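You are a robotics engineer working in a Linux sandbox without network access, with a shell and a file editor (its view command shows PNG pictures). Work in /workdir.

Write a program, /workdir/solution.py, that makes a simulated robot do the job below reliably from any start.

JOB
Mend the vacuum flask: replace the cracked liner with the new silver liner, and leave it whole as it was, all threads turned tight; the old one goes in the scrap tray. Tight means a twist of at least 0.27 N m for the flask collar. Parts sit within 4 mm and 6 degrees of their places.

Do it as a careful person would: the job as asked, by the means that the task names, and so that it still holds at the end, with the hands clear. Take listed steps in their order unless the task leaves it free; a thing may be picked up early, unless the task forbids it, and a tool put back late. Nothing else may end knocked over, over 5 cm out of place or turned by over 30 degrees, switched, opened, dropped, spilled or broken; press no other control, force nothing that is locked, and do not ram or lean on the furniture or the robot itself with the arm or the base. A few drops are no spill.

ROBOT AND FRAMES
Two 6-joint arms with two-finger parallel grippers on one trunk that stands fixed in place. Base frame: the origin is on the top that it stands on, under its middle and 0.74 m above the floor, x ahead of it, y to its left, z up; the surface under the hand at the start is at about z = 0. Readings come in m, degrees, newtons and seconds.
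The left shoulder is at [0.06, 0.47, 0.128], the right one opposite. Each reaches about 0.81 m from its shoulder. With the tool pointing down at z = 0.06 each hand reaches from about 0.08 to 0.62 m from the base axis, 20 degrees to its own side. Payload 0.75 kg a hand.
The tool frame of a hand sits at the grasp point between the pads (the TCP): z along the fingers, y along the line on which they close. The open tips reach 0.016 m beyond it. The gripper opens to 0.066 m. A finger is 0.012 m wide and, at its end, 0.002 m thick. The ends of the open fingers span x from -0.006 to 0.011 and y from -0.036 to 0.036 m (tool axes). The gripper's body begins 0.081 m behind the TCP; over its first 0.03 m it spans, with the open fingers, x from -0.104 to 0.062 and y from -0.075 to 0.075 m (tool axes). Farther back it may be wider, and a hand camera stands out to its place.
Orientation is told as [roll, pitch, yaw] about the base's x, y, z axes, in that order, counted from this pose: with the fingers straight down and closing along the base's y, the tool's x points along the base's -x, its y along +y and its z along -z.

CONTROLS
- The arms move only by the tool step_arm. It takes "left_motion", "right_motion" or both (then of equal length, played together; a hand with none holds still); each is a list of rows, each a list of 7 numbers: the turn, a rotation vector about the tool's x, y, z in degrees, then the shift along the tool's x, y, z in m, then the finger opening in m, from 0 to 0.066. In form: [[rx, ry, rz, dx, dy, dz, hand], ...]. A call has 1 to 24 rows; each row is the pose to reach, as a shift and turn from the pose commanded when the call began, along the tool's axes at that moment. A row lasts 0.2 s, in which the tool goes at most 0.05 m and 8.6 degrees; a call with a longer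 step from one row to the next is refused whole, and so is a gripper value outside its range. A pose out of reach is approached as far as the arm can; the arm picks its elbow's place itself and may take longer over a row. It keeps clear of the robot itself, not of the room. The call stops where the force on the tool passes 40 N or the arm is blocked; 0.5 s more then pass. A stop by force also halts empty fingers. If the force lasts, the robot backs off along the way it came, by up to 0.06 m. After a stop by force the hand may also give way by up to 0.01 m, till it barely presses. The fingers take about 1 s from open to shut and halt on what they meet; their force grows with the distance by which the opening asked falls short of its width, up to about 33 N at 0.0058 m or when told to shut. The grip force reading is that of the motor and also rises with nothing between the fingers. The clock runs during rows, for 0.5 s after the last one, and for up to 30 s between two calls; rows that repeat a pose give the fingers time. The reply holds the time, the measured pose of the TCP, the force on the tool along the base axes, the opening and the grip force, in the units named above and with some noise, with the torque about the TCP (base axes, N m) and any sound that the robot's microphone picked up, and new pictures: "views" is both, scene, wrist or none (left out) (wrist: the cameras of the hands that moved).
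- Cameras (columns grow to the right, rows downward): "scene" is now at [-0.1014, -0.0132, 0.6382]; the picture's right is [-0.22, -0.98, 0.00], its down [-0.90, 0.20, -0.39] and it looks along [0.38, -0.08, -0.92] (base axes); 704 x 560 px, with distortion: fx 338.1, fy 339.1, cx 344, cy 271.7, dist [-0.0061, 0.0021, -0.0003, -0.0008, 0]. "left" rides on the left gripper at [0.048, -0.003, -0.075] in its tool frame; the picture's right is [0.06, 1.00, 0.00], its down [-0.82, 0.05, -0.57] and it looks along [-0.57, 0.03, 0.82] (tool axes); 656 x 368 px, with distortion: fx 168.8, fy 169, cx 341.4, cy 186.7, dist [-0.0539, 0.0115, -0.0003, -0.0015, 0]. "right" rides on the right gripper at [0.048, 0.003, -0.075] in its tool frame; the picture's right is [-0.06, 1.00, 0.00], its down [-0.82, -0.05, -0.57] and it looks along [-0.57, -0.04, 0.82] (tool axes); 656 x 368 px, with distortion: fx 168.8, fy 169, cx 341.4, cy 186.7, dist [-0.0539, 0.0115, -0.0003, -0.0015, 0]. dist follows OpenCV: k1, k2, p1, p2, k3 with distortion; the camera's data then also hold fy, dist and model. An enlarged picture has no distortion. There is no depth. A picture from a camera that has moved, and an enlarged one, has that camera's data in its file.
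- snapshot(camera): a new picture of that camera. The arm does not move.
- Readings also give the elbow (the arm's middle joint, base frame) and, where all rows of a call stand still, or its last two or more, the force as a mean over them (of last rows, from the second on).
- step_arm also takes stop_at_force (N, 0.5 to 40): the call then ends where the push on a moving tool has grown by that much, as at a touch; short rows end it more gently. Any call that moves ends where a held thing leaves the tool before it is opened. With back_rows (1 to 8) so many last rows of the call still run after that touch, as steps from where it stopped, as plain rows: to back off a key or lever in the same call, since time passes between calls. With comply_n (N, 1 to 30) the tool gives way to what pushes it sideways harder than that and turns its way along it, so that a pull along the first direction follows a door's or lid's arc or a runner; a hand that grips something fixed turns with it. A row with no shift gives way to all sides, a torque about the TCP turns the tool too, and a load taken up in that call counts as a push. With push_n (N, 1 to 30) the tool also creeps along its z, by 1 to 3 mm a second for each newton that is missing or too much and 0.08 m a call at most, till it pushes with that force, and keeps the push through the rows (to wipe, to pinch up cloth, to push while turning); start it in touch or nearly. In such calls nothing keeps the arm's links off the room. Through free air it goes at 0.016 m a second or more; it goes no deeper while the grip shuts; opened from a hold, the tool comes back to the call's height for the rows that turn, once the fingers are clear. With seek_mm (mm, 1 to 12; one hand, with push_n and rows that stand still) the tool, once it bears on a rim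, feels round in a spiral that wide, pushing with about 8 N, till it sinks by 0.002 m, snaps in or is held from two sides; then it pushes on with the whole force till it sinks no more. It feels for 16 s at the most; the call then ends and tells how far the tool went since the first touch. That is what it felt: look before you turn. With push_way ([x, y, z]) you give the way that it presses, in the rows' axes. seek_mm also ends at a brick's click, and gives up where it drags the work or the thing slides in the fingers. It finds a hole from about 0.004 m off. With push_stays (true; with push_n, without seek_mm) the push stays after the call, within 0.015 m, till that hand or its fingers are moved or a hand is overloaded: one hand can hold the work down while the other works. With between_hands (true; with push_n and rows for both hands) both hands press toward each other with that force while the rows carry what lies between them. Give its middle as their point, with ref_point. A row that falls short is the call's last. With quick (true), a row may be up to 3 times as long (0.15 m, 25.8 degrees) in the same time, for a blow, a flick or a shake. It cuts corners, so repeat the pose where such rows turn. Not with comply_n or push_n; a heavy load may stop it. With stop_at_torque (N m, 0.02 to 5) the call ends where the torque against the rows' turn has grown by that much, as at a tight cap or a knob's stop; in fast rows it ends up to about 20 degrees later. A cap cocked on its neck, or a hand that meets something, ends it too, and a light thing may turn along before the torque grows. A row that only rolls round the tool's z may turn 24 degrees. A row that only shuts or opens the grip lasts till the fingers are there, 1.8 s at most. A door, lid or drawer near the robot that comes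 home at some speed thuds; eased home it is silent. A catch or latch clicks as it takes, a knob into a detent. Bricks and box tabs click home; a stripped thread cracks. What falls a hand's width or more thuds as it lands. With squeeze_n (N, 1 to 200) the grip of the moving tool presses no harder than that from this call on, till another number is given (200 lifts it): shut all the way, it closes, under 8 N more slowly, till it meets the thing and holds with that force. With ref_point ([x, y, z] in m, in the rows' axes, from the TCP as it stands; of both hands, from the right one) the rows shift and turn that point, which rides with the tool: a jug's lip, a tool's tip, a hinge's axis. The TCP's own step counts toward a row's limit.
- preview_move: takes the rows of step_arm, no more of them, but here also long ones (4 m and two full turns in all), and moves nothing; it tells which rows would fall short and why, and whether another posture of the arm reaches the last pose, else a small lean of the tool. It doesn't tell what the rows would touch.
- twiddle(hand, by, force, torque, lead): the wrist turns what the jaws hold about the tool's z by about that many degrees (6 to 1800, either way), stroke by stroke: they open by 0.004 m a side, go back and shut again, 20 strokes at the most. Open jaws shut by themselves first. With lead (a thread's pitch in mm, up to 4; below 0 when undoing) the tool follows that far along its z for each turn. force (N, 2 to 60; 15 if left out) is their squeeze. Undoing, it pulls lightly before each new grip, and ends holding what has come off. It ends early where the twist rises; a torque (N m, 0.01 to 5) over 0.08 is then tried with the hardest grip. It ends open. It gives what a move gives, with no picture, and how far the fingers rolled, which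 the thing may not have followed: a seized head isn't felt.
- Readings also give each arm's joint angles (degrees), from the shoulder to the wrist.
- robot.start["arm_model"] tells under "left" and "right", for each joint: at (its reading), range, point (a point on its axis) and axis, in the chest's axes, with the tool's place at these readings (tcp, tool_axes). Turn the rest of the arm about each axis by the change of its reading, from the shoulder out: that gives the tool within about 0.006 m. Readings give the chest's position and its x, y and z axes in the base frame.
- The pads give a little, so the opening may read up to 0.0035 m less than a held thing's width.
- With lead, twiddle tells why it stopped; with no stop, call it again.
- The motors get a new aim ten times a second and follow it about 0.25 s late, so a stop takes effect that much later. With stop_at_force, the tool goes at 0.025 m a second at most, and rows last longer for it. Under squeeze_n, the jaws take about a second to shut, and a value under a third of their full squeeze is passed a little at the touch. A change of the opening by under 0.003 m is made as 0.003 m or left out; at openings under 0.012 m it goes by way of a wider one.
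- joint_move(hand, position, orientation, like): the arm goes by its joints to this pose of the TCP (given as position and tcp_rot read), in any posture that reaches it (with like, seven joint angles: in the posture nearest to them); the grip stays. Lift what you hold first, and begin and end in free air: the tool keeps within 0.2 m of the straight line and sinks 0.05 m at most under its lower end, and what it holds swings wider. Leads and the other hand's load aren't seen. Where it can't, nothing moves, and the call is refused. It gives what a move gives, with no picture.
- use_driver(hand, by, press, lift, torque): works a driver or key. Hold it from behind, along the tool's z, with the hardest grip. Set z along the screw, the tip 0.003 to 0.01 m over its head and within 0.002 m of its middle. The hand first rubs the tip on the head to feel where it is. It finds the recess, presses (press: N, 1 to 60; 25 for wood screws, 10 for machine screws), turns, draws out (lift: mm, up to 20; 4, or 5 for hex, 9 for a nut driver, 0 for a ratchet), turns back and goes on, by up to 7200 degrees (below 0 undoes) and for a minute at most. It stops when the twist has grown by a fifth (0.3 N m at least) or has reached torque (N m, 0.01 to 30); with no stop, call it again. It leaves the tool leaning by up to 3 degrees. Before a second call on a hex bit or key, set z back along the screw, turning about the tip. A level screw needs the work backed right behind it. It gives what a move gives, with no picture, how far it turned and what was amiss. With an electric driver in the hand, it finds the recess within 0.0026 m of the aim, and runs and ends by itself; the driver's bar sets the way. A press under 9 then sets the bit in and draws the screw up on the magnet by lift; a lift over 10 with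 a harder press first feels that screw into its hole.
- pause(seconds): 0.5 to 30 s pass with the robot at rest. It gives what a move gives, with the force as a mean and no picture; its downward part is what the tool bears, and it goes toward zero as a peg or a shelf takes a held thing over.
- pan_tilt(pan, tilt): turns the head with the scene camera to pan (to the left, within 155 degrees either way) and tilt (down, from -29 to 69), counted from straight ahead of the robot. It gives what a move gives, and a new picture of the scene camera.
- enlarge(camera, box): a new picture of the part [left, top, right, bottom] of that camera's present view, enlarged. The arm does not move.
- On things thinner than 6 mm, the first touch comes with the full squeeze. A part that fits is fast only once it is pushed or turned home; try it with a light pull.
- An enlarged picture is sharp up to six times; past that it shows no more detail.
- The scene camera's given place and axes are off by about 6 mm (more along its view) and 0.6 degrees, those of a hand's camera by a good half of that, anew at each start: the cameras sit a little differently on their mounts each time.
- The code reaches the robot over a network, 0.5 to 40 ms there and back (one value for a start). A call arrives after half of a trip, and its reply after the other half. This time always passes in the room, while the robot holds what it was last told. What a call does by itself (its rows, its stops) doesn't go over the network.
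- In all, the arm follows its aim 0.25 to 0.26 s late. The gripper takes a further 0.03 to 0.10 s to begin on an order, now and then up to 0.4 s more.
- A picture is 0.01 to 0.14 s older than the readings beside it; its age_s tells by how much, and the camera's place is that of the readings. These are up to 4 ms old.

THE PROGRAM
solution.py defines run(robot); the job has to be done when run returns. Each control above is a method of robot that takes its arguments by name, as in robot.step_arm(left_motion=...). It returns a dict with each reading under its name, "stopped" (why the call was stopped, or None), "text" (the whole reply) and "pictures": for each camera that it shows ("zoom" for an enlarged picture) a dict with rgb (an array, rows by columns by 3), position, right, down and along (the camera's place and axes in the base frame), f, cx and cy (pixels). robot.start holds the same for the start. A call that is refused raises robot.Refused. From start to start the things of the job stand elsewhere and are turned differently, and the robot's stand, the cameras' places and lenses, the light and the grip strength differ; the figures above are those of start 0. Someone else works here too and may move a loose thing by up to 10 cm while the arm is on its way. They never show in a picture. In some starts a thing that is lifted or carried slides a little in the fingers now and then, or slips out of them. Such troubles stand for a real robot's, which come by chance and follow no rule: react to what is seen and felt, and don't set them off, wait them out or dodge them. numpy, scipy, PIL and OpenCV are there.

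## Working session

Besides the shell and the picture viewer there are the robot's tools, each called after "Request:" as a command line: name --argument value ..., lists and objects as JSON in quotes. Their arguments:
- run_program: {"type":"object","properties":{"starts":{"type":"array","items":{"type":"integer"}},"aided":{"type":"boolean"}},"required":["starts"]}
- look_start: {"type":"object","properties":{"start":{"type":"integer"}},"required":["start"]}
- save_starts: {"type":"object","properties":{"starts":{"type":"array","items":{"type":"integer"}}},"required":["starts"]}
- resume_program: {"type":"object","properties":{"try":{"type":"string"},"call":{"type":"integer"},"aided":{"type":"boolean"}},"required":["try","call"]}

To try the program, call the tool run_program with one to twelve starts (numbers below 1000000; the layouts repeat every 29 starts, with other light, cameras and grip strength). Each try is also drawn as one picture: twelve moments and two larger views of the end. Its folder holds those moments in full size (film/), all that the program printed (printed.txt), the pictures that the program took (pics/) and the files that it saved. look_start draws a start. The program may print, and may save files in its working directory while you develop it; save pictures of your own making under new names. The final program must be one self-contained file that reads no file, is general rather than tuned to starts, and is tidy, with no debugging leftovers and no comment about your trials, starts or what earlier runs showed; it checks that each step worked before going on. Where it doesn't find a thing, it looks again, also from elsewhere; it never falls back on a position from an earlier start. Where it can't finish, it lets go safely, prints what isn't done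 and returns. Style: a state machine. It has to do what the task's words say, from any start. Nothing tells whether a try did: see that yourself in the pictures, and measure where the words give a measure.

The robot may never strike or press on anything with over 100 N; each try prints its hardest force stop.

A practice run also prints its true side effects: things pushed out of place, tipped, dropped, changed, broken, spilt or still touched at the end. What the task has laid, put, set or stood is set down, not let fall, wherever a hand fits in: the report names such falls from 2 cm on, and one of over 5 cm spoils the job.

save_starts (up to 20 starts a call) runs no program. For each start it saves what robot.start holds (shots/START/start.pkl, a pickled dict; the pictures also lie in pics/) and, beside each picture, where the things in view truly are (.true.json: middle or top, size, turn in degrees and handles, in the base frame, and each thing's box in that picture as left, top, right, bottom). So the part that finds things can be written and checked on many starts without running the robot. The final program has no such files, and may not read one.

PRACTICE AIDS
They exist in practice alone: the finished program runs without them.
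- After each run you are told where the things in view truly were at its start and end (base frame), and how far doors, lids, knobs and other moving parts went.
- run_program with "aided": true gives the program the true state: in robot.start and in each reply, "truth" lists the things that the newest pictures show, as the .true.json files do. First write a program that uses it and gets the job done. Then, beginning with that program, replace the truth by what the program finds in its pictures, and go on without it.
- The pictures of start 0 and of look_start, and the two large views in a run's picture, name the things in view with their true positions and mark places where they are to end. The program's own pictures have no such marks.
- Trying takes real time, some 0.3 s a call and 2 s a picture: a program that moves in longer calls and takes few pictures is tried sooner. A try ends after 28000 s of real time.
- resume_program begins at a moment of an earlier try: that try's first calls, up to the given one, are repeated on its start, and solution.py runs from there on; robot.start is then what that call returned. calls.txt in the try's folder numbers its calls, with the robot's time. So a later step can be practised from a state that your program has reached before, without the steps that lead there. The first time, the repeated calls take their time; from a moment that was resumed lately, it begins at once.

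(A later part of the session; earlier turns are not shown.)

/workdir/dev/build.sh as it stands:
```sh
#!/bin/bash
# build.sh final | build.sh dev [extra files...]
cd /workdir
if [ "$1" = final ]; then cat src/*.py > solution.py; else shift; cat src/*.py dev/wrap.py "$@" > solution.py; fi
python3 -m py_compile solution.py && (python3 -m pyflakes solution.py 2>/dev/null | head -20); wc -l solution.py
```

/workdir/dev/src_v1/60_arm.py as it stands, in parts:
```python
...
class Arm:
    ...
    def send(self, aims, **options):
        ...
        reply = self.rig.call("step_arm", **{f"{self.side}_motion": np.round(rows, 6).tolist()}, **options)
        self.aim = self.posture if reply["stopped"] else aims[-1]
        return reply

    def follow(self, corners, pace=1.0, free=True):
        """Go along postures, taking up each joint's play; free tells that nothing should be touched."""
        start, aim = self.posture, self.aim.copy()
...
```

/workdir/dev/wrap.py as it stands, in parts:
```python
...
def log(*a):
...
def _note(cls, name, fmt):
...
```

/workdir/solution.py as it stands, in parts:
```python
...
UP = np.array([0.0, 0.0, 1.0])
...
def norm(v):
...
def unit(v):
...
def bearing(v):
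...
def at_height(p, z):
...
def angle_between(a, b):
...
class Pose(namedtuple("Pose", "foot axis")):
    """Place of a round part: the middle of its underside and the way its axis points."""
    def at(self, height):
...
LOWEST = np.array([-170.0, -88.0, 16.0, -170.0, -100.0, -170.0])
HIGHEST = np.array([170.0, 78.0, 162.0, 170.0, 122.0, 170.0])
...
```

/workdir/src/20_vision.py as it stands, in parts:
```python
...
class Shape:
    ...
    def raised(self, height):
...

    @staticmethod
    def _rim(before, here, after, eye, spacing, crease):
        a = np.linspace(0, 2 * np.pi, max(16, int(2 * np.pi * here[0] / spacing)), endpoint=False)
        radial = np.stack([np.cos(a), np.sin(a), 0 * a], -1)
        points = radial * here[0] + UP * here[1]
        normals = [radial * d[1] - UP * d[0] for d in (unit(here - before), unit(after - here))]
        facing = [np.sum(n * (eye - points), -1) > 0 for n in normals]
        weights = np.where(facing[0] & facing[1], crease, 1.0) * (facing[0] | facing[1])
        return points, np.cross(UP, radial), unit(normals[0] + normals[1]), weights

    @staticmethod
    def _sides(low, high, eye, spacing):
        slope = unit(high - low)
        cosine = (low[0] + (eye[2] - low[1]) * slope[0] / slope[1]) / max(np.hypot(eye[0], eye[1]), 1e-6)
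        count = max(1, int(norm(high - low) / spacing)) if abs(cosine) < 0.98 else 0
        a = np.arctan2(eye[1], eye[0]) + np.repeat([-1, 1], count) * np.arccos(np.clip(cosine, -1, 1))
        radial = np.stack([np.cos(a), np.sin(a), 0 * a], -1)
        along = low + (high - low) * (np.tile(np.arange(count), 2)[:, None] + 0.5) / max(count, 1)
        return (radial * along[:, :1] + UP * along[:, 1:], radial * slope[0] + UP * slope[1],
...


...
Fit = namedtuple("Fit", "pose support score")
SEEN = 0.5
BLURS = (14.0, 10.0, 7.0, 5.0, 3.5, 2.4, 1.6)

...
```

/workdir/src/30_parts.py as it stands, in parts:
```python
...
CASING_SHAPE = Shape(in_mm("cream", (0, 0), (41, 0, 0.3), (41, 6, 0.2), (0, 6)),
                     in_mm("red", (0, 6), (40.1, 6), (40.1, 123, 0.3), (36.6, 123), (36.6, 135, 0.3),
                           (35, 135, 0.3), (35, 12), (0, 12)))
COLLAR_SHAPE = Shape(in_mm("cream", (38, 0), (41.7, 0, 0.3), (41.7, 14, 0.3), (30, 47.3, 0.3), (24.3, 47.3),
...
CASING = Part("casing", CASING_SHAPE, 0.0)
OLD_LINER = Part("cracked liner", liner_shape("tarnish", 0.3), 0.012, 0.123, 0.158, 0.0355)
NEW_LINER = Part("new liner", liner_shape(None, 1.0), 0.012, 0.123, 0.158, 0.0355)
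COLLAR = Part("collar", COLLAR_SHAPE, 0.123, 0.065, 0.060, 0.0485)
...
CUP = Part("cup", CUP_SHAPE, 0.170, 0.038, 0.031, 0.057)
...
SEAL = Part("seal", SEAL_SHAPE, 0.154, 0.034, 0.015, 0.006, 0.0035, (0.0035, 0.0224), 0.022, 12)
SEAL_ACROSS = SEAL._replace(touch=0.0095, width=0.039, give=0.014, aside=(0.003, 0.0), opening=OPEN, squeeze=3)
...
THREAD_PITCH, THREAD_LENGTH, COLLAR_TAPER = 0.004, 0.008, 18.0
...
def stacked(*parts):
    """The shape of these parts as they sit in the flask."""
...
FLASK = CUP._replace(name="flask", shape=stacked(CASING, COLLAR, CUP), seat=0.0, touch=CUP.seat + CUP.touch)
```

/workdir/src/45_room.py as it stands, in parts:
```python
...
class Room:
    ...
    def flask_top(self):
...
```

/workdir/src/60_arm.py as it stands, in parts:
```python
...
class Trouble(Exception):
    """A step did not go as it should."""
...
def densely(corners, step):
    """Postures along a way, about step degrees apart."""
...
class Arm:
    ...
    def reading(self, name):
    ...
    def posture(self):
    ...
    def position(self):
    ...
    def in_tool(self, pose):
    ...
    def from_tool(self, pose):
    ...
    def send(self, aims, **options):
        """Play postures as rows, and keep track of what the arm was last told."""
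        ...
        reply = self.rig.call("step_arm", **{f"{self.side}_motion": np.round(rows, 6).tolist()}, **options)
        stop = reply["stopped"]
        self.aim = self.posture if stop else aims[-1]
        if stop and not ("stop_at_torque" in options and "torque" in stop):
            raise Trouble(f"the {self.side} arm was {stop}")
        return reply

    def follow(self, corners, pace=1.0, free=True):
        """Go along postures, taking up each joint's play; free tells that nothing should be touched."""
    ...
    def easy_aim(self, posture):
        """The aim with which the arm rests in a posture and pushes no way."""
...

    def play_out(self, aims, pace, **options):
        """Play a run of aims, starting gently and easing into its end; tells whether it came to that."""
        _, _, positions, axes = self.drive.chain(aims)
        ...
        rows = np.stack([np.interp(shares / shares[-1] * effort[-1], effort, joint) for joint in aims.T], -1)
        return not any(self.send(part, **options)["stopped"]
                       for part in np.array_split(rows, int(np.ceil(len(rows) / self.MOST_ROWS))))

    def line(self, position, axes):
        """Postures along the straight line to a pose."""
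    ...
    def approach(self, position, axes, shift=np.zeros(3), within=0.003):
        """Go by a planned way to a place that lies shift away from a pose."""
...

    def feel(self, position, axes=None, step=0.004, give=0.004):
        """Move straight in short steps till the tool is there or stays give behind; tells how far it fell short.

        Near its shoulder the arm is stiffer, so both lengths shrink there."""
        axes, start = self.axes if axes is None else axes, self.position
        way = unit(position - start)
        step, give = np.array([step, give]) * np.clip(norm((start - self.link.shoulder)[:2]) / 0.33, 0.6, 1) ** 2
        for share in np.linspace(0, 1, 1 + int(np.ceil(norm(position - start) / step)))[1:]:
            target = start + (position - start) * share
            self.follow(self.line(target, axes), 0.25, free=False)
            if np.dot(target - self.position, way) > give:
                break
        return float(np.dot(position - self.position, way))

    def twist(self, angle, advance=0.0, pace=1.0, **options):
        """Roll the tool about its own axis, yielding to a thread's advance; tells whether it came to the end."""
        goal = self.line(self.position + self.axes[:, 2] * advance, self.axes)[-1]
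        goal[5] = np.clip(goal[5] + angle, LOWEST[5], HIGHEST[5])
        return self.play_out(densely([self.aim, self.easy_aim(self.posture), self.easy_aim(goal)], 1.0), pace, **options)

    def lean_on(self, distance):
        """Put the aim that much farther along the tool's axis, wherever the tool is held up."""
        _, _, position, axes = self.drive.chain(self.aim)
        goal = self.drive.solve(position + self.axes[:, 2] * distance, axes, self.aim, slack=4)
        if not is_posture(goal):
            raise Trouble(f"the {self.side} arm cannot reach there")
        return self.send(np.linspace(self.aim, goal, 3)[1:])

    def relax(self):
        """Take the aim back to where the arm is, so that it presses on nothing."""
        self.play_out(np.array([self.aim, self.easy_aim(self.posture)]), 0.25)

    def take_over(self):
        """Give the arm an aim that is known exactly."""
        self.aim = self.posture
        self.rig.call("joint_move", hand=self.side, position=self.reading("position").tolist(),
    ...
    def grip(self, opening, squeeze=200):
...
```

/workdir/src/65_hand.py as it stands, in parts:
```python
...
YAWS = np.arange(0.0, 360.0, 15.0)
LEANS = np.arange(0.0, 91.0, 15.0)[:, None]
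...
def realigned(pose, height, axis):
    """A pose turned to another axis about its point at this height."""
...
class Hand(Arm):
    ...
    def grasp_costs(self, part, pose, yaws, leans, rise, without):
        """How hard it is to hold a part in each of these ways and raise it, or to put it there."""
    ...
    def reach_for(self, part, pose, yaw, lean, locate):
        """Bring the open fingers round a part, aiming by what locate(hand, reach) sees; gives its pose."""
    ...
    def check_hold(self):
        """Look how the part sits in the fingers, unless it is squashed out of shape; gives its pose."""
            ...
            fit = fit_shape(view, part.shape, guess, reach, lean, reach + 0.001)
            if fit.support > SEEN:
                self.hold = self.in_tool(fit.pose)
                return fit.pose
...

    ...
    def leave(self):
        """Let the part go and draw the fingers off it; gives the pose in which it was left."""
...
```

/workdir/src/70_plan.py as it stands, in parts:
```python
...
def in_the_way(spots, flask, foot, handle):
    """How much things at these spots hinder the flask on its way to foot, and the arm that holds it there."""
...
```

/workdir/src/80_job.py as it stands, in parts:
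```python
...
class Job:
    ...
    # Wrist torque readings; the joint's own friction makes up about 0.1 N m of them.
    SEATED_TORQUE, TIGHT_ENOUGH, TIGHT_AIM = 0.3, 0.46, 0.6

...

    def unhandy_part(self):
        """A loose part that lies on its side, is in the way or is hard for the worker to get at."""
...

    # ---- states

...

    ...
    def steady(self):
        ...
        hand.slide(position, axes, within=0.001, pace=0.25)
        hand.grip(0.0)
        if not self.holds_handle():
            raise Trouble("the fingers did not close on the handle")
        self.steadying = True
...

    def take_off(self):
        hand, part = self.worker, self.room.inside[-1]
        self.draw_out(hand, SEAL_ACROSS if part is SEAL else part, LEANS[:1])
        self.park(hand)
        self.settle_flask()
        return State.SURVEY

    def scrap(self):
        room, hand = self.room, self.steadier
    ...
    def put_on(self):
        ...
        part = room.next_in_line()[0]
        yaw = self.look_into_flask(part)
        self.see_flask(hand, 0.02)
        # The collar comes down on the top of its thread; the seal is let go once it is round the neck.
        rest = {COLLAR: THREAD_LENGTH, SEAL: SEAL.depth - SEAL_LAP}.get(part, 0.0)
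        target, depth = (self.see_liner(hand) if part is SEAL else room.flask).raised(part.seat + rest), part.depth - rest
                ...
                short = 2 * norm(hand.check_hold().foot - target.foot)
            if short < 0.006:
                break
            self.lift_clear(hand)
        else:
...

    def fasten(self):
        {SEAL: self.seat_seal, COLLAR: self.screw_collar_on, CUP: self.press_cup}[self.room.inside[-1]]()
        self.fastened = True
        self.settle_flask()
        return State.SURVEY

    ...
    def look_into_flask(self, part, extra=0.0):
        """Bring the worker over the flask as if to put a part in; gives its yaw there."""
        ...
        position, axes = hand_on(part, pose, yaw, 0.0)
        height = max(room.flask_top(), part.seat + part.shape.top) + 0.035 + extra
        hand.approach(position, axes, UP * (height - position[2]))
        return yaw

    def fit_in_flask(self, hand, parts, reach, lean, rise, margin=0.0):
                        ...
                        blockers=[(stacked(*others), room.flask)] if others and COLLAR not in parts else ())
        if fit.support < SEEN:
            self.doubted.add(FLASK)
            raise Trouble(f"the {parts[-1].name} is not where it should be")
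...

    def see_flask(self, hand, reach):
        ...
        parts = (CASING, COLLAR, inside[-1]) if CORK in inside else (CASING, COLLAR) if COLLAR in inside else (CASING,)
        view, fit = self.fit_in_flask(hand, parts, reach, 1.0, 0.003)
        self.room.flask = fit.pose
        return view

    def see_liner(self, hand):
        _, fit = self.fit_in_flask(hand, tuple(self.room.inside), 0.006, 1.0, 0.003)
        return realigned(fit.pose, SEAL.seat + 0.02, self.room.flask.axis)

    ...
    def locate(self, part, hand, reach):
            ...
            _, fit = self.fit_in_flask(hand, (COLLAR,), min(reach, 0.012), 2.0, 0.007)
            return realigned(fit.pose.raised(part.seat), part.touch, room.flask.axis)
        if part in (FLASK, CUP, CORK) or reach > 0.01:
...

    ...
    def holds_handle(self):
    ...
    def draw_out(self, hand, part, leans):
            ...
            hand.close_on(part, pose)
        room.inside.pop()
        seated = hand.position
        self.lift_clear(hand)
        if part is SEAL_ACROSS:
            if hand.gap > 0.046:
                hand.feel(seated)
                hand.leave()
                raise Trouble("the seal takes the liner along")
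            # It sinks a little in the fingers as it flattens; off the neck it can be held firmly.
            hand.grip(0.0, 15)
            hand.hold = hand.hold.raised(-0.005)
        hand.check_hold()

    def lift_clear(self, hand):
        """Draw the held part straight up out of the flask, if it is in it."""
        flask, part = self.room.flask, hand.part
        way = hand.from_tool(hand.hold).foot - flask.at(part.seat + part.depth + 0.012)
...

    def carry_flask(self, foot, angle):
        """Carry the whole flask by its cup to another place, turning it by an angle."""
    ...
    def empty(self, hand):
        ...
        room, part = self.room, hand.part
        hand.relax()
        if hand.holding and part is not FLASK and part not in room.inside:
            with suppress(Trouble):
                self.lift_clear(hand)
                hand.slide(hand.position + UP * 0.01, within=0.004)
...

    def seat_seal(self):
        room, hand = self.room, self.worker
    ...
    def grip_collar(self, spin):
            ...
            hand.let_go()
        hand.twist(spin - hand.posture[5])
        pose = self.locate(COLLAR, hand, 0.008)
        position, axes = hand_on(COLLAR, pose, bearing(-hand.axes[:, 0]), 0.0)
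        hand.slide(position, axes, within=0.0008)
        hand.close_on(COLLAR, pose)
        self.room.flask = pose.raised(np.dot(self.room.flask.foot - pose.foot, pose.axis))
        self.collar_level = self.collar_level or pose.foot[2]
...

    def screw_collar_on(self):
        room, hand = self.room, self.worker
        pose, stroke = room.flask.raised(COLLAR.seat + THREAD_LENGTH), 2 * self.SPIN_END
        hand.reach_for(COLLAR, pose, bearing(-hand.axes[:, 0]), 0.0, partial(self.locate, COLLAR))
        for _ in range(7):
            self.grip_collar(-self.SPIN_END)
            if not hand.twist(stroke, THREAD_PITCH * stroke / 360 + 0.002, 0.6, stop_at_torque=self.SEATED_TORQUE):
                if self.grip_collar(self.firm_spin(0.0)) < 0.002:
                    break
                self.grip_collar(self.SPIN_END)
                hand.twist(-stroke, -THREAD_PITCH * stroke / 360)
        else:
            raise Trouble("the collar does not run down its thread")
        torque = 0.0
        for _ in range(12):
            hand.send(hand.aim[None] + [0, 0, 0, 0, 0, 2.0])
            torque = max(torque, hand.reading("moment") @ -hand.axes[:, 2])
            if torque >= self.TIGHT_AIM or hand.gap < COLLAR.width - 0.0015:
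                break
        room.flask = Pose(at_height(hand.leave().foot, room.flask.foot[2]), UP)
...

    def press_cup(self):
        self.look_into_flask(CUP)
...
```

```bash
cd /workdir; cp -r src old/src_050; python3 - <<'EOF'
import re
def sub(path, a, b, n=1):
    s=open(path).read()
    assert s.count(a)>=1, (path, a)
    assert n==0 or s.count(a)==n, (path, a, s.count(a))
    open(path,'w').write(s.replace(a,b))
P='src/30_parts.py'
sub(P,'''(0, 6), (40.1, 6), (40.1, 123, 0.3), (36.6, 123), (36.6, 135, 0.3),
                           (35, 135, 0.3), (35, 12), (0, 12)))''','''(0, 6), (39.9, 6), (39.9, 123, 0.3), (36.3, 123), (36.3, 135, 0.3),
                           (34.2, 135, 0.3), (34.2, 12), (0, 12)))''')
A='src/60_arm.py'
sub(A,'''        stop = reply["stopped"]
        self.aim = self.posture if stop else aims[-1]
        if stop and not ("stop_at_torque" in options and "torque" in stop):
            raise Trouble(f"the {self.side} arm was {stop}")
        return reply
''','''        self.aim = self.posture if reply["stopped"] else aims[-1]
        if reply["stopped"]:
            raise Trouble(f"the {self.side} arm was {reply['stopped']}")
        return reply
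''')
sub(A,'''    def play_out(self, aims, pace, **options):
        """Play a run of aims, starting gently and easing into its end; tells whether it came to that."""''','''    def play_out(self, aims, pace):
        """Play a run of aims, starting gently and easing into its end."""''')
sub(A,'''        return not any(self.send(part, **options)["stopped"]
                       for part in np.array_split(rows, int(np.ceil(len(rows) / self.MOST_ROWS))))
''','''        for batch in np.array_split(rows, int(np.ceil(len(rows) / self.MOST_ROWS))):
            self.send(batch)
''')
s=open(A).read()
i=s.index('    def feel('); j=s.index('    def lean_on(')
s=s[:i]+'''    def feel(self, position, axes=None, step=0.004, give=0.004):
        """Move straight in short steps till the tool is there or stays give behind; tells how far it fell short.

        Near its shoulder the arm is stiffer: there the steps are shorter, and a firm push ends them sooner."""
        axes, start = self.axes if axes is None else axes, self.position
        way = unit(position - start)
        softness = np.clip(norm((start - self.link.shoulder)[:2]) / 0.33, 0.6, 1) ** 2
        for share in np.linspace(0, 1, 1 + int(np.ceil(norm(position - start) / (step * softness))))[1:]:
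            target = start + (position - start) * share
            self.follow(self.line(target, axes), 0.25, free=False)
            firm = -self.reading("ft_force") @ way > 12
            if np.dot(target - self.position, way) > give * (softness if firm else 1):
                break
        return float(np.dot(position - self.position, way))

    def twist_aims(self, angle, advance):
        """The first and last aim of a roll about the tool's axis in which the arm yields to a thread."""
        goal = self.line(self.position + self.axes[:, 2] * advance, self.axes)[-1]
        goal[5] = np.clip(goal[5] + angle, LOWEST[5], HIGHEST[5])
        return self.easy_aim(self.posture), self.easy_aim(goal)

    def twist(self, angle, advance=0.0):
        self.play_out(densely([self.aim, *self.twist_aims(angle, advance)], 1.0), 1.0)

    def twist_against(self, limit, angle, step, advance=0.0):
        """Roll clockwise step by step till the torque reaches a limit; gives the highest torque."""
        gap, peak = self.gap, 0.0
        for aim in np.linspace(*self.twist_aims(angle, advance), 1 + int(np.ceil(angle / step)))[1:]:
            self.send(np.linspace(self.aim, aim, 3)[1:])
            peak = max(peak, -self.reading("moment") @ self.axes[:, 2])
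            if peak >= limit or self.gap < gap - 0.002:
                break
        return peak

'''+s[j:]
open(A,'w').write(s)

H='src/65_hand.py'
sub(H,'''            if fit.support > SEEN:
                self.hold = self.in_tool(fit.pose)''','''            unmoved = norm(fit.pose.foot - guess.foot) < 0.003 and angle_between(fit.pose.axis, guess.axis) < 3
            if fit.support > (GLIMPSED if unmoved else SEEN):
                self.hold = self.in_tool(fit.pose)''')
sub('src/20_vision.py','SEEN = 0.5\n','SEEN, GLIMPSED = 0.5, 0.33\n')

J='src/80_job.py'
s=open(J).read()
i=s.index('    def unhandy_part('); j=s.index('    # ---- states')
s=s[:i]+'''    def is_unhandy(self, part):
        """Whether a loose part lies on its side, stands in the way or is hard for the worker to get at."""
        room, station, pose = self.room, self.station, self.room.loose[part]
        if pose.tilt > 10 or not self.spare_moves:
            return pose.tilt > 10
        if part is NEW_LINER and not self.steadying:
            if in_the_way(pose.foot, room.flask.foot, station.foot, station.handle) > 0.3:
                return True
        return self.worker.grasp_costs(part, pose, YAWS, 0.0, 0.06, [part, "other arm"]).min() > 1.2

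    def unhandy_part(self):
        return next((part for part in self.room.loose if part is not OLD_LINER and self.is_unhandy(part)), None)

'''+s[j:]
open(J,'w').write(s)
sub(J,'''        hand.grip(0.0)
        if not self.holds_handle():
            raise Trouble("the fingers did not close on the handle")''','''        hand.relax()
        hand.grip(0.0)
        if not self.holds_handle():
            raise Trouble("the fingers did not close on the handle")''')
sub(J,'''        self.draw_out(hand, SEAL_ACROSS if part is SEAL else part, LEANS[:1])
        self.park(hand)
        self.settle_flask()
''','''        self.settle_flask()
        self.draw_out(hand, SEAL_ACROSS if part is SEAL else part, LEANS[:1])
        self.park(hand)
''')
sub(J,'''        yaw = self.look_into_flask(part)
        self.see_flask(hand, 0.02)
''','''        yaw = self.look_into_flask(part)
        self.settle_flask()
        self.see_flask(hand, 0.02)
''')
sub(J,'''            if short < 0.006:
                break
            self.lift_clear(hand)''','''            if short < max(0.006, depth / 8):
                break
            self.lift_clear(hand)''')
sub(J,'''        {SEAL: self.seat_seal, COLLAR: self.screw_collar_on, CUP: self.press_cup}[self.room.inside[-1]]()
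        self.fastened = True
        self.settle_flask()
''','''        self.settle_flask()
        {SEAL: self.seat_seal, COLLAR: self.screw_collar_on, CUP: self.press_cup}[self.room.inside[-1]]()
        self.fastened = True
''')
sub(J,'''        height = max(room.flask_top(), part.seat + part.shape.top) + 0.035 + extra
        hand.approach(position, axes, UP * (height - position[2]))
        return yaw
''','''        position[2] = max(room.flask_top(), part.seat + part.shape.top) + 0.035 + extra
        # From straight above the bare casing shows little but its rim.
        aside = np.array([0.0] if COLLAR in room.inside else [0.04, 0.02, 0.0])
        costs = hand.costs(position + np.outer(aside, axes[:, 0]), axes, [], ["flask"]) - 15 * aside
        hand.approach(position, axes, axes[:, 0] * aside[np.argmin(costs)])
        return yaw
''')
sub(J,'''        if fit.support < SEEN:
            self.doubted.add(FLASK)''','''        if fit.support < (GLIMPSED if self.steadying and parts == (CASING,) else SEEN):
            self.doubted.add(FLASK)''')
sub(J,'''        view, fit = self.fit_in_flask(hand, parts, reach, 1.0, 0.003)
        self.room.flask = fit.pose
''','''        view, fit = self.fit_in_flask(hand, parts, reach, 1.0, 0.003)
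        self.room.flask = realigned(fit.pose, stacked(*parts).top, UP)
''')
sub(J,"return realigned(fit.pose, SEAL.seat + 0.02, self.room.flask.axis)","return realigned(fit.pose, SEAL.seat + 0.02, UP)")
sub(J,"return realigned(fit.pose.raised(part.seat), part.touch, room.flask.axis)","return realigned(fit.pose.raised(part.seat), part.touch, UP)")
s=open(J).read()
i=s.index('        room.inside.pop()\n        seated = hand.position'); j=s.index('    def carry_flask(')
s=s[:i]+'''        room.inside.pop()
        self.lift_clear(hand)
        hand.check_hold()

    def lift_clear(self, hand):
        """Draw the held part straight up out of the flask, if it is in it."""
        part, start = hand.part, hand.position
        way = self.room.flask.at(part.seat + part.depth + 0.012) - hand.from_tool(hand.hold).foot
        if norm(way[:2]) > 0.03 or way[2] <= 0:
            return
        if part is SEAL_ACROSS:
            self.strip_seal(hand, start + UP * way[2])
        elif hand.feel(start + UP * way[2], step=0.008, give=0.03) > 0.01:
            raise Trouble(f"the {part.name} is stuck")

'''+s[j:]
i=s.index('    def seat_seal(')
s=s[:i]+'''    @staticmethod
    def strip_seal(hand, clear):
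        """Draw the seal up off the neck, and then hold it firmly."""
        seated = hand.position
        for _ in range(4):
            # The gripper may take the seal's flattening for a loss and stop.
            with suppress(Trouble):
                hand.feel(clear, give=0.03)
                break
        hand.grip(0.0, 15)
        if hand.grip(0.0, 15) > OLD_LINER.width - 0.002:
            hand.feel(seated)
            hand.leave()
            raise Trouble("the fingers have hold of the liner's neck")
        # It sinks a little in the fingers as it flattens.
        hand.hold = hand.hold.raised(-0.005)

'''+s[i:]
i=s.index('    def screw_collar_on('); j=s.index('    def press_cup(')
s=s[:i]+'''    def screw_collar_on(self):
        hand, stroke = self.worker, 2 * self.SPIN_END
        advance = THREAD_PITCH * stroke / 360
        hand.reach_for(COLLAR, self.room.flask.raised(COLLAR.seat + THREAD_LENGTH), bearing(-hand.axes[:, 0]), 0.0,
                       partial(self.locate, COLLAR))
        for _ in range(7):
            self.grip_collar(-self.SPIN_END)
            if hand.twist_against(self.SEATED_TORQUE, stroke, 14, advance + 0.002) < self.SEATED_TORQUE:
                continue
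            if self.grip_collar(self.firm_spin(0.0)) > THREAD_LENGTH / 2:
                # It binds high on the thread, so it has started askew.
                self.grip_collar(self.SPIN_END)
                hand.twist(-stroke, -advance)
            elif hand.twist_against(self.TIGHT_AIM, 32, 2) >= self.TIGHT_ENOUGH:
                hand.leave()
                return
        raise Trouble("the collar does not come tight")

'''+s[j:]
open(J,'w').write(s)
sub(J,'''        hand.twist(spin - hand.posture[5])
        pose = self.locate(COLLAR, hand, 0.008)''','''        hand.twist(spin - hand.posture[5])
        self.settle_flask()
        pose = self.locate(COLLAR, hand, 0.008)''')
sub(J,"self.room.flask = pose.raised(np.dot(self.room.flask.foot - pose.foot, pose.axis))","self.room.flask = Pose(at_height(pose.foot, self.room.flask.foot[2]), UP)")
sub(J,"SEATED_TORQUE, TIGHT_ENOUGH, TIGHT_AIM = 0.3, 0.46, 0.6","SEATED_TORQUE, TIGHT_ENOUGH, TIGHT_AIM = 0.27, 0.46, 0.6")
EOF
grep -n "flask.axis\|seat.axis" src/*.py; cat src/70_plan.py src/45_room.py; dev/build.sh dev; python3 -m pyflakes solution.py | head
```

```text
src/80_job.py:546:            height = np.dot(pose.foot - seat.foot, seat.axis)
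src/80_job.py:547:            if height < 0.005 and angle_between(pose.axis, seat.axis) < 8:
src/80_job.py:549:            slope = bearing(pose.axis - seat.axis)


# --------------------------------------------------------------------------------------
# Laying out the work
# --------------------------------------------------------------------------------------

# Where the flask stands while it is worked on, the bearing of its handle there, and how far from the
# middle of the tray, along its length, the cracked liner is to stand.
Station = namedtuple("Station", "foot handle scrap")
HANDLE_LEANS = np.array([50.0, 60.0, 70.0])


def bench_spots(room, radius, without):
    """Spots on the bench that have room for a thing of this radius, and how tight each is."""
    spots = bench_lattice(room, 0.02, radius + 0.025)
    gaps = room.distance(spots + UP * 0.015, without) - radius
    return spots[gaps > 0.015], tightness(gaps[gaps > 0.015] - 0.015)


def scrap_spot(room, offset):
    return Pose(room.tray.middle + heading(room.tray.yaw) * offset + UP * TRAY_FLOOR, UP)


def in_the_way(spots, flask, foot, handle):
    """How much things at these spots hinder the flask on its way to foot, and the arm that holds it there."""
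    lane = np.concatenate([np.linspace(flask, foot, 8), np.linspace(foot, foot + heading(handle) * 0.35, 12)])
    return np.minimum(tightness(np.linalg.norm(spots[..., None, :2] - lane[:, :2], axis=-1).min(-1) - 0.115), 4)


def handle_costs(hand, feet, handles, without):
    """For each of the leans, how hard it is to take the handle of a flask that stands like this."""
    positions, axes = hand_on_handle(feet[..., None, :], handles[..., None], HANDLE_LEANS)
    return hand.strain(hand.postures_for(positions, axes, [-0.06 * axes[..., 2]]), without)


def plan_station(room, worker, steadier):
    """The station at which both arms work most freely."""
    without = ["flask", "other arm", NEW_LINER]
    feet, costs = bench_spots(room, 0.05, without)
    postures = worker.postures_for(feet + UP * 0.175, tool_axes(bearing(feet - worker.link.shoulder)), [UP * 0.16])
    rolled = np.repeat(postures[:, :1], 5, 1)
    rolled[..., 5] = [-144, -72, 0, 72, 144]
    costs += worker.strain(np.concatenate([postures, rolled], 1), without) + np.linalg.norm(feet - room.flask.foot, axis=1)
    costs += np.where(np.linalg.norm(feet - steadier.link.shoulder, axis=1) < 0.68, 0, np.inf)
    feet, costs = feet[np.argsort(costs)[:80]], np.sort(costs)[:80]
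    toward = bearing(steadier.link.shoulder - feet)
    costs += steadier.grasp_costs(OLD_LINER, Pose(feet[:, None, None] + UP * OLD_LINER.seat, UP),
                                  toward[:, None, None] + [165, 180, 195], LEANS[:5], OLD_LINER.depth + 0.025,
                                  without).min((1, 2))
    handles = toward[:, None] + np.arange(-40, 41, 10)
    liner = room.loose[NEW_LINER].foot
    costs = costs[:, None] + [[0.2 * min(in_the_way(liner, room.flask.foot, foot, handle), 1) for handle in row]
                              for foot, row in zip(feet, handles)]
    plans = []
    for offset in (-0.05, 0.05):
        scrap = Solid.post(scrap_spot(room, offset), OLD_LINER.shape.radius + 0.01, OLD_LINER.shape.top)
        room.planned = [scrap]
        total = costs + handle_costs(steadier, feet[:, None], handles, without).min(-1)
        total += 2 * tightness(scrap.distance(feet + UP * 0.1) - 0.09)[:, None]
        plans.append((total.min(), Station(feet[least(total)[0]], handles[least(total)], offset)))
    room.planned = []
    cost, station = min(plans, key=lambda plan: plan[0])
    if not np.isfinite(cost):
        raise Trouble("there is no place where both arms can work on the flask")
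    return station


def plan_carry(hands, part, pose, spots, unfit, turn, without):
    """The easiest hand, yaw, lean and spot for moving a part; a turn of None leaves its heading free."""
    yaws, plans = bearing(pose.axis) + YAWS, []
    for hand in hands:
        taking = hand.taking_costs(part, pose, yaws, LEANS, 0.04, without)
        setting = hand.grasp_costs(part, Pose(spots[:, None, None], UP), YAWS[::2] if turn is None else yaws + turn,
                                   LEANS, 0.04, without)
        total = taking + (setting.min(-1, keepdims=True) if turn is None else setting) + unfit[:, None, None]
        spot, lean, yaw = least(total)
        plans.append((total.min(), hand, yaws[yaw], LEANS[lean, 0], spots[spot]))
    cost, *plan = min(plans, key=lambda entry: entry[0])
    if not np.isfinite(cost):
        raise Trouble(f"neither arm can move the {part.name}")
    return plan


def plan_views(hand, flask, count):
    """Tool poses, as unlike as can be, from which the hand's camera shows the flask."""
    yaws, leans = lattice(YAWS, [0.0, 20.0, 40.0, 60.0]).T
    axes = tool_axes(yaws, leans)
    positions = flask.foot + UP * (FLASK.shape.top - leans[:, None] / 1000) - axes[..., 2] * 0.09
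    postures = hand.postures_for(positions, axes, [])
    costs = hand.strain(postures)
    if not np.isfinite(costs.min()):
        raise Trouble(f"the {hand.side} arm cannot get a view of the flask")
    wrists = np.nan_to_num(postures[:, 0, 3:]) * [1, 2, 0.6]
    chosen = [np.argmin(costs + leans / 100 + np.linalg.norm(wrists - wrists.mean(0), axis=1) / 500)]
    while len(chosen) < count:
        apart = np.linalg.norm(wrists[:, None] - wrists[chosen], axis=-1).min(1)
        chosen.append(np.argmin(3 * costs - np.minimum(apart, 90) / 100 + 0.001 * np.linalg.norm(wrists - wrists[chosen[-1]], axis=1)))
    return list(zip(positions[chosen], axes[chosen]))


def plan_overviews(hand):
    """Tool poses high over the bench from which the hand's camera takes in the part of it round that arm."""
    bearings = np.arange(-135.0, 136.0, 45.0)
    bearings = bearings[hand.room.from_bench_edge(hand.link.shoulder + heading(bearings) * 0.4) > 0]
    positions, axes = hand.link.shoulder + heading(bearings) * 0.33 + UP * 0.2, tool_axes(bearings, -5.0)
    able = np.isfinite(hand.strain(hand.postures_for(positions, axes, [])))
    return list(zip(positions[able], axes[able]))


# A rectangle on the bench: its middle and the bearing of its length.
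Patch = namedtuple("Patch", "middle yaw")

BENCH_SIZE = np.array([0.7, 1.2])
TRAY_SIZE, TRAY_FLOOR, TRAY_RIM = np.array([0.230, 0.140]), 0.004, 0.040
HOLDER_SIZES = ((0.045, 0.040), (0.068, 0.004))
LEAFLET_WIDTH, LEAFLET_HEIGHT, LEAFLET_SLANT = 0.42, 0.265, 0.125
HANDLE_REACH, HANDLE_RADIUS = 0.084, 0.007
HANDLE_BALLS = ((0.055, 0.043), (0.076, 0.046), (0.078, 0.075), (0.076, 0.102), (0.055, 0.104))
MAST = Solid.post(Pose(np.zeros(3), unit([-0.2, 0, 0.56])), 0.028, 0.6)
ROBOT_BODY = [MAST, Solid.post(Pose(np.zeros(3), UP), 0.05, 0.02),
              *[solid for side in (1, -1) for solid in (
                  Solid.post(Pose(SHOULDER * [1, side, 0], UP), 0.105, 0.02),
                  Solid.post(Pose(SHOULDER * [1, side, 0], UP), 0.06, 0.15),
                  Solid.box(SHOULDER * [1, side, 0] - [0.13, 0, 0], 0, 0.14, 0.11, 0.07))]]


def flask_solids(pose, handle, top):
    return [Solid.post(pose, 0.042, min(top, 0.15)), Solid.post(pose, 0.030, top),
            Solid.box(pose.at(0.028) + heading(handle) * 0.065, handle, 0.054, 0.016, 0.09)]


def balls_of(shape, pose):
    """Balls that roughly fill a round part, down to its underside."""
    radius = min(shape.radius, shape.top / 2)
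    heights = np.linspace(radius, shape.top - radius, int(np.ceil(shape.top / radius)))
    if shape.top > 0.06:
        return np.array([[*pose.at(height), shape.radius] for height in heights])
    ring = heading(np.arange(0, 360, 60)) @ swing(UP, pose.axis).T * (shape.radius - radius / 2)
    return np.array([[*(pose.at(height) + way), radius / 2] for height in (radius / 2, shape.top - radius / 2) for way in ring])


class Room:
    """What is known to be where."""

    def __init__(self):
        self.bench = self.tray = self.holder = self.leaflet = self.flask = self.handle = None
        self.walls, self.planned = [], []
        self.inside = [OLD_LINER, SEAL, COLLAR, CORK, CUP]
        self.loose = {}

    def flask_top(self):
        return stacked(CASING, *self.inside).top

    def next_in_line(self):
        """The parts that could be the next to go into the flask."""
        return TOP_PARTS[len(self.inside) - 1:][:1] if self.inside else [NEW_LINER, OLD_LINER]

    def astray(self):
        """The parts whose place is not known."""
        return [part for part in PARTS.values() if part not in self.inside and part not in self.loose]

    def in_tray(self, part):
        middle = (self.loose[part].at(part.shape.top / 2) - self.tray.middle) @ turn(UP * self.tray.yaw)
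        return bool(np.all(np.abs(middle[:2]) < TRAY_SIZE / 2 - 0.01))

    def solids(self, without=()):
        """Every obstacle but the floor and the arms; without holds loose parts and names of things to leave out."""
        found = ROBOT_BODY + self.walls + self.planned
        found += [Solid.post(pose, part.shape.radius, part.shape.top)
                  for part, pose in self.loose.items() if part not in without]
        if self.flask and "flask" not in without:
            found += flask_solids(self.flask, self.handle, self.flask_top())
        if self.tray and "tray" not in without:
            found.append(Solid.box(*self.tray, *TRAY_SIZE, TRAY_RIM))
        if self.holder and "holder" not in without:
            found += [Solid.post(Pose(self.holder.middle, UP), *size) for size in HOLDER_SIZES]
        if self.leaflet and "leaflet" not in without:
            foot, yaw = self.leaflet
            back = heading(yaw + 90)
            slope = np.array([LEAFLET_SLANT, LEAFLET_HEIGHT])
            axes = turn(UP * yaw) @ turn([bearing(slope) - 90, 0, 0])
            found += [Solid(foot + axes[:, 2] * norm(slope) / 2 + axes[:, 1] * 0.01, axes,
                            np.array([LEAFLET_WIDTH, 0.02, norm(slope)]) / 2, 0.0),
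                      Solid.box(foot + back * (LEAFLET_SLANT + 0.02), yaw, LEAFLET_WIDTH, 0.1, 0.15)]
        return found

    def distance(self, points, without=()):
        return np.min([solid.distance(points) for solid in self.solids(without)], 0)

    def from_bench_edge(self, points):
        inward = BENCH_SIZE / 2 - np.abs((points - self.bench.middle) @ turn(UP * self.bench.yaw))[..., :2]
        return inward.min(-1)
2349 solution.py
python3.13: No module named pyflakes
```

```bash
cd /workdir
cat > dev/sum.sh <<'EOF'
#!/bin/bash
# sum.sh RUNPREFIX : one-screen digest of each try
for r in /workdir/runs/$1_start*; do
echo "$(basename $r): $(grep -c '' $r/calls.txt) calls; lower: $(grep '> lower' $r/log.txt | sed -E 's/.*short ([-0-9.]+).*/\1/' | tr '\n' ' ')"
echo "   collar: $(grep -E '> grip_collar|> twist_against' $r/log.txt | sed -E 's/.*height /h/; s/.*peak /T/' | tr '\n' ' ')"
echo "   minsup: $(grep -E 'fit#' $r/log.txt | sed -E 's/.*fit#([0-9]+) ([^ ]+) .*sup=([0-9.]+).*/\3 #\1:\2/' | sort | head -5 | tr '\n' ' ') maxF: $(grep -oE 'F=\[[^]]*\]' $r/log.txt | tr -d 'F=[],' | awk '{f=sqrt($1*$1+$2*$2+$3*$3); if(f>m)m=f} END{print int(m)}') $(grep -oE 'heard: [a-z ]+' $r/log.txt | sed 's/heard: //' | tr '\n' ',')"
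grep TROUBLE $r/log.txt | cut -c1-120
done
EOF
chmod +x dev/sum.sh; cat >> dev/wrap.py <<'EOF'
_note(Arm, "twist_against", lambda s, a, r: f"peak {r:.2f}")
EOF
dev/build.sh dev
```

```text
2350 solution.py
```

Request:
run_program --starts '[8,9,12,13,14,15,16,17,18,19]' --aided true

```text
start 8: the program ran to its end; ended at 1246 s after 802 calls; force stops 0; side effects: none; picture: runs/051_start8/film.png
truly, at the start (base frame, m): flask casing middle [0.221, -0.061, 0.068], turned -58.0 degrees; new silver liner middle [0.335, -0.252, 0.088], turned 162.0 degrees; flask collar middle [0.208, -0.04, 0.157], turned -58.0 degrees; flask cup middle [0.208, -0.04, 0.194], turned -58.0 degrees; scrap top [0.08, 0.207, 0.004], turned -96.0 degrees; leaflet middle [0.442, 0.06, 0.133], turned -93.0 degrees; liner holder middle [0.202, -0.25, 0.02], turned -90.0 degrees; scrap tray middle [0.08, 0.207, 0.02], turned -96.0 degrees
truly, at the end (base frame, m): flask casing middle [0.219, -0.057, 0.068], turned -64.0 degrees; new silver liner middle [0.208, -0.034, 0.1], turned 85.0 degrees; flask collar middle [0.208, -0.034, 0.157], turned -132.0 degrees; flask cup middle [0.208, -0.034, 0.194], turned -57.0 degrees; cracked liner middle [0.091, 0.257, 0.092], turned 55.0 degrees; scrap top [0.08, 0.207, 0.004], turned -96.0 degrees; liner holder middle [0.202, -0.25, 0.02], turned -90.0 degrees; scrap tray middle [0.08, 0.207, 0.02], turned -96.0 degrees
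The flask is mended, and the cracked liner is in the scrap tray.

start 9: the program ran to its end; ended at 1202 s after 764 calls; force stops 0; side effects: none; picture: runs/051_start9/film.png
truly, at the start (base frame, m): flask casing middle [0.196, -0.123, 0.068], turned -92.0 degrees; new silver liner middle [0.027, -0.218, 0.088], turned 73.0 degrees; flask collar middle [0.197, -0.098, 0.157], turned -92.0 degrees; flask cup middle [0.197, -0.098, 0.194], turned -92.0 degrees; scrap top [0.033, 0.193, 0.004], turned -92.0 degrees; liner holder middle [0.152, -0.3, 0.02], turned -90.0 degrees; leaflet middle [0.402, -0.03, 0.133], turned -79.0 degrees
truly, at the end (base frame, m): flask casing middle [0.195, -0.118, 0.068], turned -97.0 degrees; flask collar middle [0.198, -0.093, 0.157], turned 69.0 degrees; flask cup middle [0.198, -0.093, 0.194], turned -91.0 degrees; cracked liner middle [0.034, 0.234, 0.092], turned 47.0 degrees; scrap top [0.033, 0.193, 0.004], turned -92.0 degrees; liner holder middle [0.152, -0.3, 0.02], turned -90.0 degrees
The flask is mended, and the cracked liner is in the scrap tray.

start 12: the program ran to its end; ended at 1217 s after 771 calls; force stops 0; side effects: none; picture: runs/051_start12/film.png
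truly, at the start (base frame, m): flask casing middle [0.185, 0.059, 0.068], turned 7.0 degrees; new silver liner middle [-0.011, 0.17, 0.088], turned -74.0 degrees; flask collar middle [0.16, 0.056, 0.157], turned 7.0 degrees; flask cup middle [0.16, 0.056, 0.194], turned 7.0 degrees; scrap top [0.156, -0.151, 0.004], turned 83.0 degrees; scrap tray middle [0.156, -0.151, 0.02], turned 83.0 degrees; liner holder middle [0.098, 0.25, 0.02], turned 90.0 degrees
truly, at the end (base frame, m): flask casing middle [0.189, 0.066, 0.068], turned 2.0 degrees; flask collar middle [0.164, 0.065, 0.157], turned 98.0 degrees; flask cup middle [0.164, 0.065, 0.194], turned 9.0 degrees; cracked liner middle [0.151, -0.202, 0.092], turned -123.0 degrees; scrap top [0.156, -0.151, 0.004], turned 83.0 degrees; liner holder middle [0.098, 0.25, 0.02], turned 90.0 degrees; scrap tray middle [0.156, -0.151, 0.02], turned 83.0 degrees
The flask is mended, and the cracked liner is in the scrap tray.

start 13: the program ran to its end; ended at 379 s after 235 calls; force stops 0; side effects: none; picture: runs/051_start13/film.png
truly, at the start (base frame, m): flask casing middle [0.138, -0.005, 0.068], turned -174.0 degrees; new silver liner middle [-0.152, 0.185, 0.088], turned 24.0 degrees; flask collar middle [0.163, -0.003, 0.157], turned -174.0 degrees; flask cup middle [0.163, -0.003, 0.194], turned -174.0 degrees; scrap top [0.041, -0.195, 0.004], turned 94.0 degrees; scrap tray middle [0.041, -0.195, 0.02], turned 94.0 degrees; liner holder middle [0.048, 0.2, 0.02], turned 90.0 degrees
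truly, at the end (base frame, m): flask casing middle [0.2, 0.098, 0.068], turned -95.0 degrees; new silver liner middle [-0.152, 0.185, 0.088], turned 24.0 degrees; cork middle [-0.177, 0.316, 0.018], turned -162.0 degrees; flask collar middle [0.202, 0.123, 0.157], turned -95.0 degrees; flask cup middle [0.238, 0.262, 0.024], turned -94.0 degrees; cracked liner middle [0.203, 0.122, 0.1], turned -95.0 degrees; scrap top [0.041, -0.195, 0.004], turned 94.0 degrees
Could not bring the flask to the work place: the left arm was stopped in row 17 (left hand): the held thing left the tool; the commanded pose is now the measured one.
Could not find everything on the bench: the left arm finds no free way.
Could not find everything on the bench: the left arm finds no free way.
Could not find everything on the bench: the left arm finds no free way.
Could not find everything on the bench: the left arm finds no free way.
Could not find everything on the bench: the left arm finds no free way.
Could not find everything on the bench: the left arm finds no free way.
Could not find everything on the bench: the left arm finds no free way.
Could not find everything on the bench: the left arm finds no free way.
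Could not find everything on the bench: the left arm finds no free way.
Could not find everything on the bench: the left arm finds no free way.
Could not find everything on the bench: the left arm finds no free way.
Not done: the new liner is not in the flask; the cork is not in the flask; the cup is not in the flask; the cracked liner is not in the scrap tray.

start 14: the program ran to its end; ended at 1380 s after 872 calls; force stops 0; side effects: none; picture: runs/051_start14/film.png
truly, at the start (base frame, m): flask casing middle [0.114, 0.03, 0.068], turned 81.0 degrees; new silver liner middle [-0.023, 0.141, 0.088], turned 81.0 degrees; flask collar middle [0.11, 0.005, 0.157], turned 81.0 degrees; flask cup middle [0.11, 0.005, 0.194], turned 81.0 degrees; scrap top [0.18, -0.225, 0.004], turned 95.0 degrees; scrap tray middle [0.18, -0.225, 0.02], turned 95.0 degrees
truly, at the end (base frame, m): flask casing middle [0.125, 0.034, 0.068], turned 70.0 degrees; flask collar middle [0.116, 0.011, 0.157], turned -148.0 degrees; flask cup middle [0.116, 0.011, 0.194], turned 82.0 degrees; cracked liner middle [0.173, -0.169, 0.092], turned -83.0 degrees; scrap top [0.18, -0.225, 0.004], turned 95.0 degrees; scrap tray middle [0.18, -0.225, 0.02], turned 95.0 degrees; red sign middle [0.206, -0.78, 0.09], turned 90.0 degrees; liner holder middle [0.048, 0.3, 0.02], turned 90.0 degrees
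Could not put the cracked liner in the scrap tray: the right arm was stopped in row 4 (right hand): the held thing left the tool; the commanded pose is now the measured one.
The flask is mended, and the cracked liner is in the scrap tray.

start 15: the program ran to its end; ended at 1295 s after 818 calls; force stops 0; side effects: none; picture: runs/051_start15/film.png
truly, at the start (base frame, m): flask casing middle [0.149, -0.06, 0.068], turned -75.0 degrees; new silver liner middle [-0.016, -0.22, 0.088], turned 77.0 degrees; flask collar middle [0.142, -0.036, 0.157], turned -75.0 degrees; flask cup middle [0.142, -0.036, 0.194], turned -75.0 degrees; scrap top [0.151, 0.198, 0.004], turned -107.0 degrees; leaflet middle [0.393, -0.129, 0.133], turned -88.0 degrees; scrap tray middle [0.151, 0.198, 0.02], turned -107.0 degrees; liner holder middle [0.152, -0.3, 0.02], turned -90.0 degrees
truly, at the end (base frame, m): flask casing middle [0.148, -0.07, 0.068], turned -77.0 degrees; flask collar middle [0.142, -0.045, 0.157], turned 153.0 degrees; flask cup middle [0.142, -0.045, 0.194], turned -76.0 degrees; cracked liner middle [0.164, 0.24, 0.092], turned 75.0 degrees; scrap top [0.151, 0.198, 0.004], turned -107.0 degrees; liner holder middle [0.152, -0.3, 0.02], turned -90.0 degrees; leaflet middle [0.393, -0.129, 0.133], turned -88.0 degrees; scrap tray middle [0.151, 0.198, 0.02], turned -107.0 degrees
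The flask is mended, and the cracked liner is in the scrap tray.

start 16: the program ran to its end; ended at 1326 s after 829 calls; force stops 0; side effects: none; picture: runs/051_start16/film.png
truly, at the start (base frame, m): flask casing middle [0.091, -0.125, 0.068], turned -102.0 degrees; new silver liner middle [0.286, -0.438, 0.032], turned 34.0 degrees; flask collar middle [0.096, -0.1, 0.157], turned -102.0 degrees; flask cup middle [0.096, -0.1, 0.194], turned -102.0 degrees; scrap top [0.214, 0.206, 0.004], turned -76.0 degrees; liner holder middle [0.189, -0.281, 0.02], turned -64.0 degrees; scrap tray middle [0.214, 0.206, 0.02], turned -76.0 degrees
truly, at the end (base frame, m): flask casing middle [0.09, -0.128, 0.068], turned -107.0 degrees; flask collar middle [0.098, -0.104, 0.157], turned 119.0 degrees; flask cup middle [0.098, -0.104, 0.194], turned -97.0 degrees; cracked liner middle [0.2, 0.265, 0.092], turned 82.0 degrees; scrap top [0.214, 0.206, 0.004], turned -76.0 degrees; liner holder middle [0.189, -0.281, 0.02], turned -64.0 degrees; scrap tray middle [0.214, 0.206, 0.02], turned -76.0 degrees
Could not learn the arms' errors: the looks at the flask do not agree.
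The flask is mended, and the cracked liner is in the scrap tray.

start 17: the program ran to its end; ended at 1314 s after 833 calls; force stops 0; side effects: none; picture: runs/051_start17/film.png
truly, at the start (base frame, m): flask casing middle [0.14, -0.051, 0.068], turned -65.0 degrees; new silver liner middle [0.254, -0.174, 0.088], turned -88.0 degrees; flask collar middle [0.129, -0.028, 0.157], turned -65.0 degrees; flask cup middle [0.129, -0.028, 0.194], turned -65.0 degrees; scrap top [0.145, 0.212, 0.004], turned -94.0 degrees; leaflet middle [0.428, -0.068, 0.133], turned -93.0 degrees; scrap tray middle [0.145, 0.212, 0.02], turned -94.0 degrees; liner holder middle [0.152, -0.3, 0.02], turned -90.0 degrees
truly, at the end (base frame, m): flask casing middle [0.138, -0.052, 0.068], turned -70.0 degrees; new silver liner middle [0.13, -0.027, 0.1], turned 177.0 degrees; flask collar middle [0.13, -0.029, 0.157], turned 159.0 degrees; flask cup middle [0.13, -0.029, 0.194], turned 10.0 degrees; cracked liner middle [0.143, 0.258, 0.092], turned 69.0 degrees; scrap top [0.145, 0.212, 0.004], turned -94.0 degrees; liner holder middle [0.152, -0.3, 0.02], turned -90.0 degrees; scrap tray middle [0.145, 0.212, 0.02], turned -94.0 degrees
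The flask is mended, and the cracked liner is in the scrap tray.

start 18: the program ran to its end; ended at 1338 s after 859 calls; force stops 0; side effects: none; picture: runs/051_start18/film.png
truly, at the start (base frame, m): flask casing middle [0.157, 0.035, 0.068], turned -100.0 degrees; new silver liner middle [0.175, -0.119, 0.088], turned 17.0 degrees; flask collar middle [0.161, 0.06, 0.157], turned -100.0 degrees; flask cup middle [0.161, 0.06, 0.194], turned -100.0 degrees; scrap top [0.217, 0.263, 0.004], turned -77.0 degrees; scrap tray middle [0.217, 0.263, 0.02], turned -77.0 degrees; liner holder middle [0.202, -0.25, 0.02], turned -90.0 degrees
truly, at the end (base frame, m): flask casing middle [0.163, 0.032, 0.068], turned -102.0 degrees; new silver liner middle [0.169, 0.058, 0.1], turned -141.0 degrees; flask collar middle [0.168, 0.057, 0.157], turned 138.0 degrees; flask cup middle [0.168, 0.057, 0.194], turned -102.0 degrees; cracked liner middle [0.197, 0.296, 0.092], turned 99.0 degrees; scrap top [0.217, 0.263, 0.004], turned -77.0 degrees; scrap tray middle [0.217, 0.263, 0.02], turned -77.0 degrees; liner holder middle [0.202, -0.25, 0.02], turned -90.0 degrees
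Could not bring the flask to the work place: the fingers met something on their way round the flask.
The flask is mended, and the cracked liner is in the scrap tray.

start 19: the program ran to its end; ended at 1261 s after 801 calls; force stops 0; side effects: none; picture: runs/051_start19/film.png
truly, at the start (base frame, m): flask casing middle [0.17, -0.032, 0.068], turned -84.0 degrees; new silver liner middle [0.038, -0.212, 0.088], turned -56.0 degrees; flask collar middle [0.168, -0.007, 0.157], turned -84.0 degrees; flask cup middle [0.168, -0.007, 0.194], turned -84.0 degrees; scrap top [0.044, 0.192, 0.004], turned -116.0 degrees; leaflet middle [0.41, -0.172, 0.133], turned -105.0 degrees; scrap tray middle [0.044, 0.192, 0.02], turned -116.0 degrees; liner holder middle [0.152, -0.3, 0.02], turned -90.0 degrees
truly, at the end (base frame, m): flask casing middle [0.167, -0.028, 0.068], turned -95.0 degrees; flask collar middle [0.17, -0.003, 0.157], turned 112.0 degrees; flask cup middle [0.17, -0.003, 0.194], turned -88.0 degrees; cracked liner middle [0.028, 0.138, 0.092], turned 47.0 degrees; liner holder middle [0.152, -0.3, 0.02], turned -90.0 degrees; leaflet middle [0.41, -0.172, 0.133], turned -105.0 degrees
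Could not take the topmost part off: the seal has left the fingers.
The flask is mended, and the cracked liner is in the scrap tray.
```

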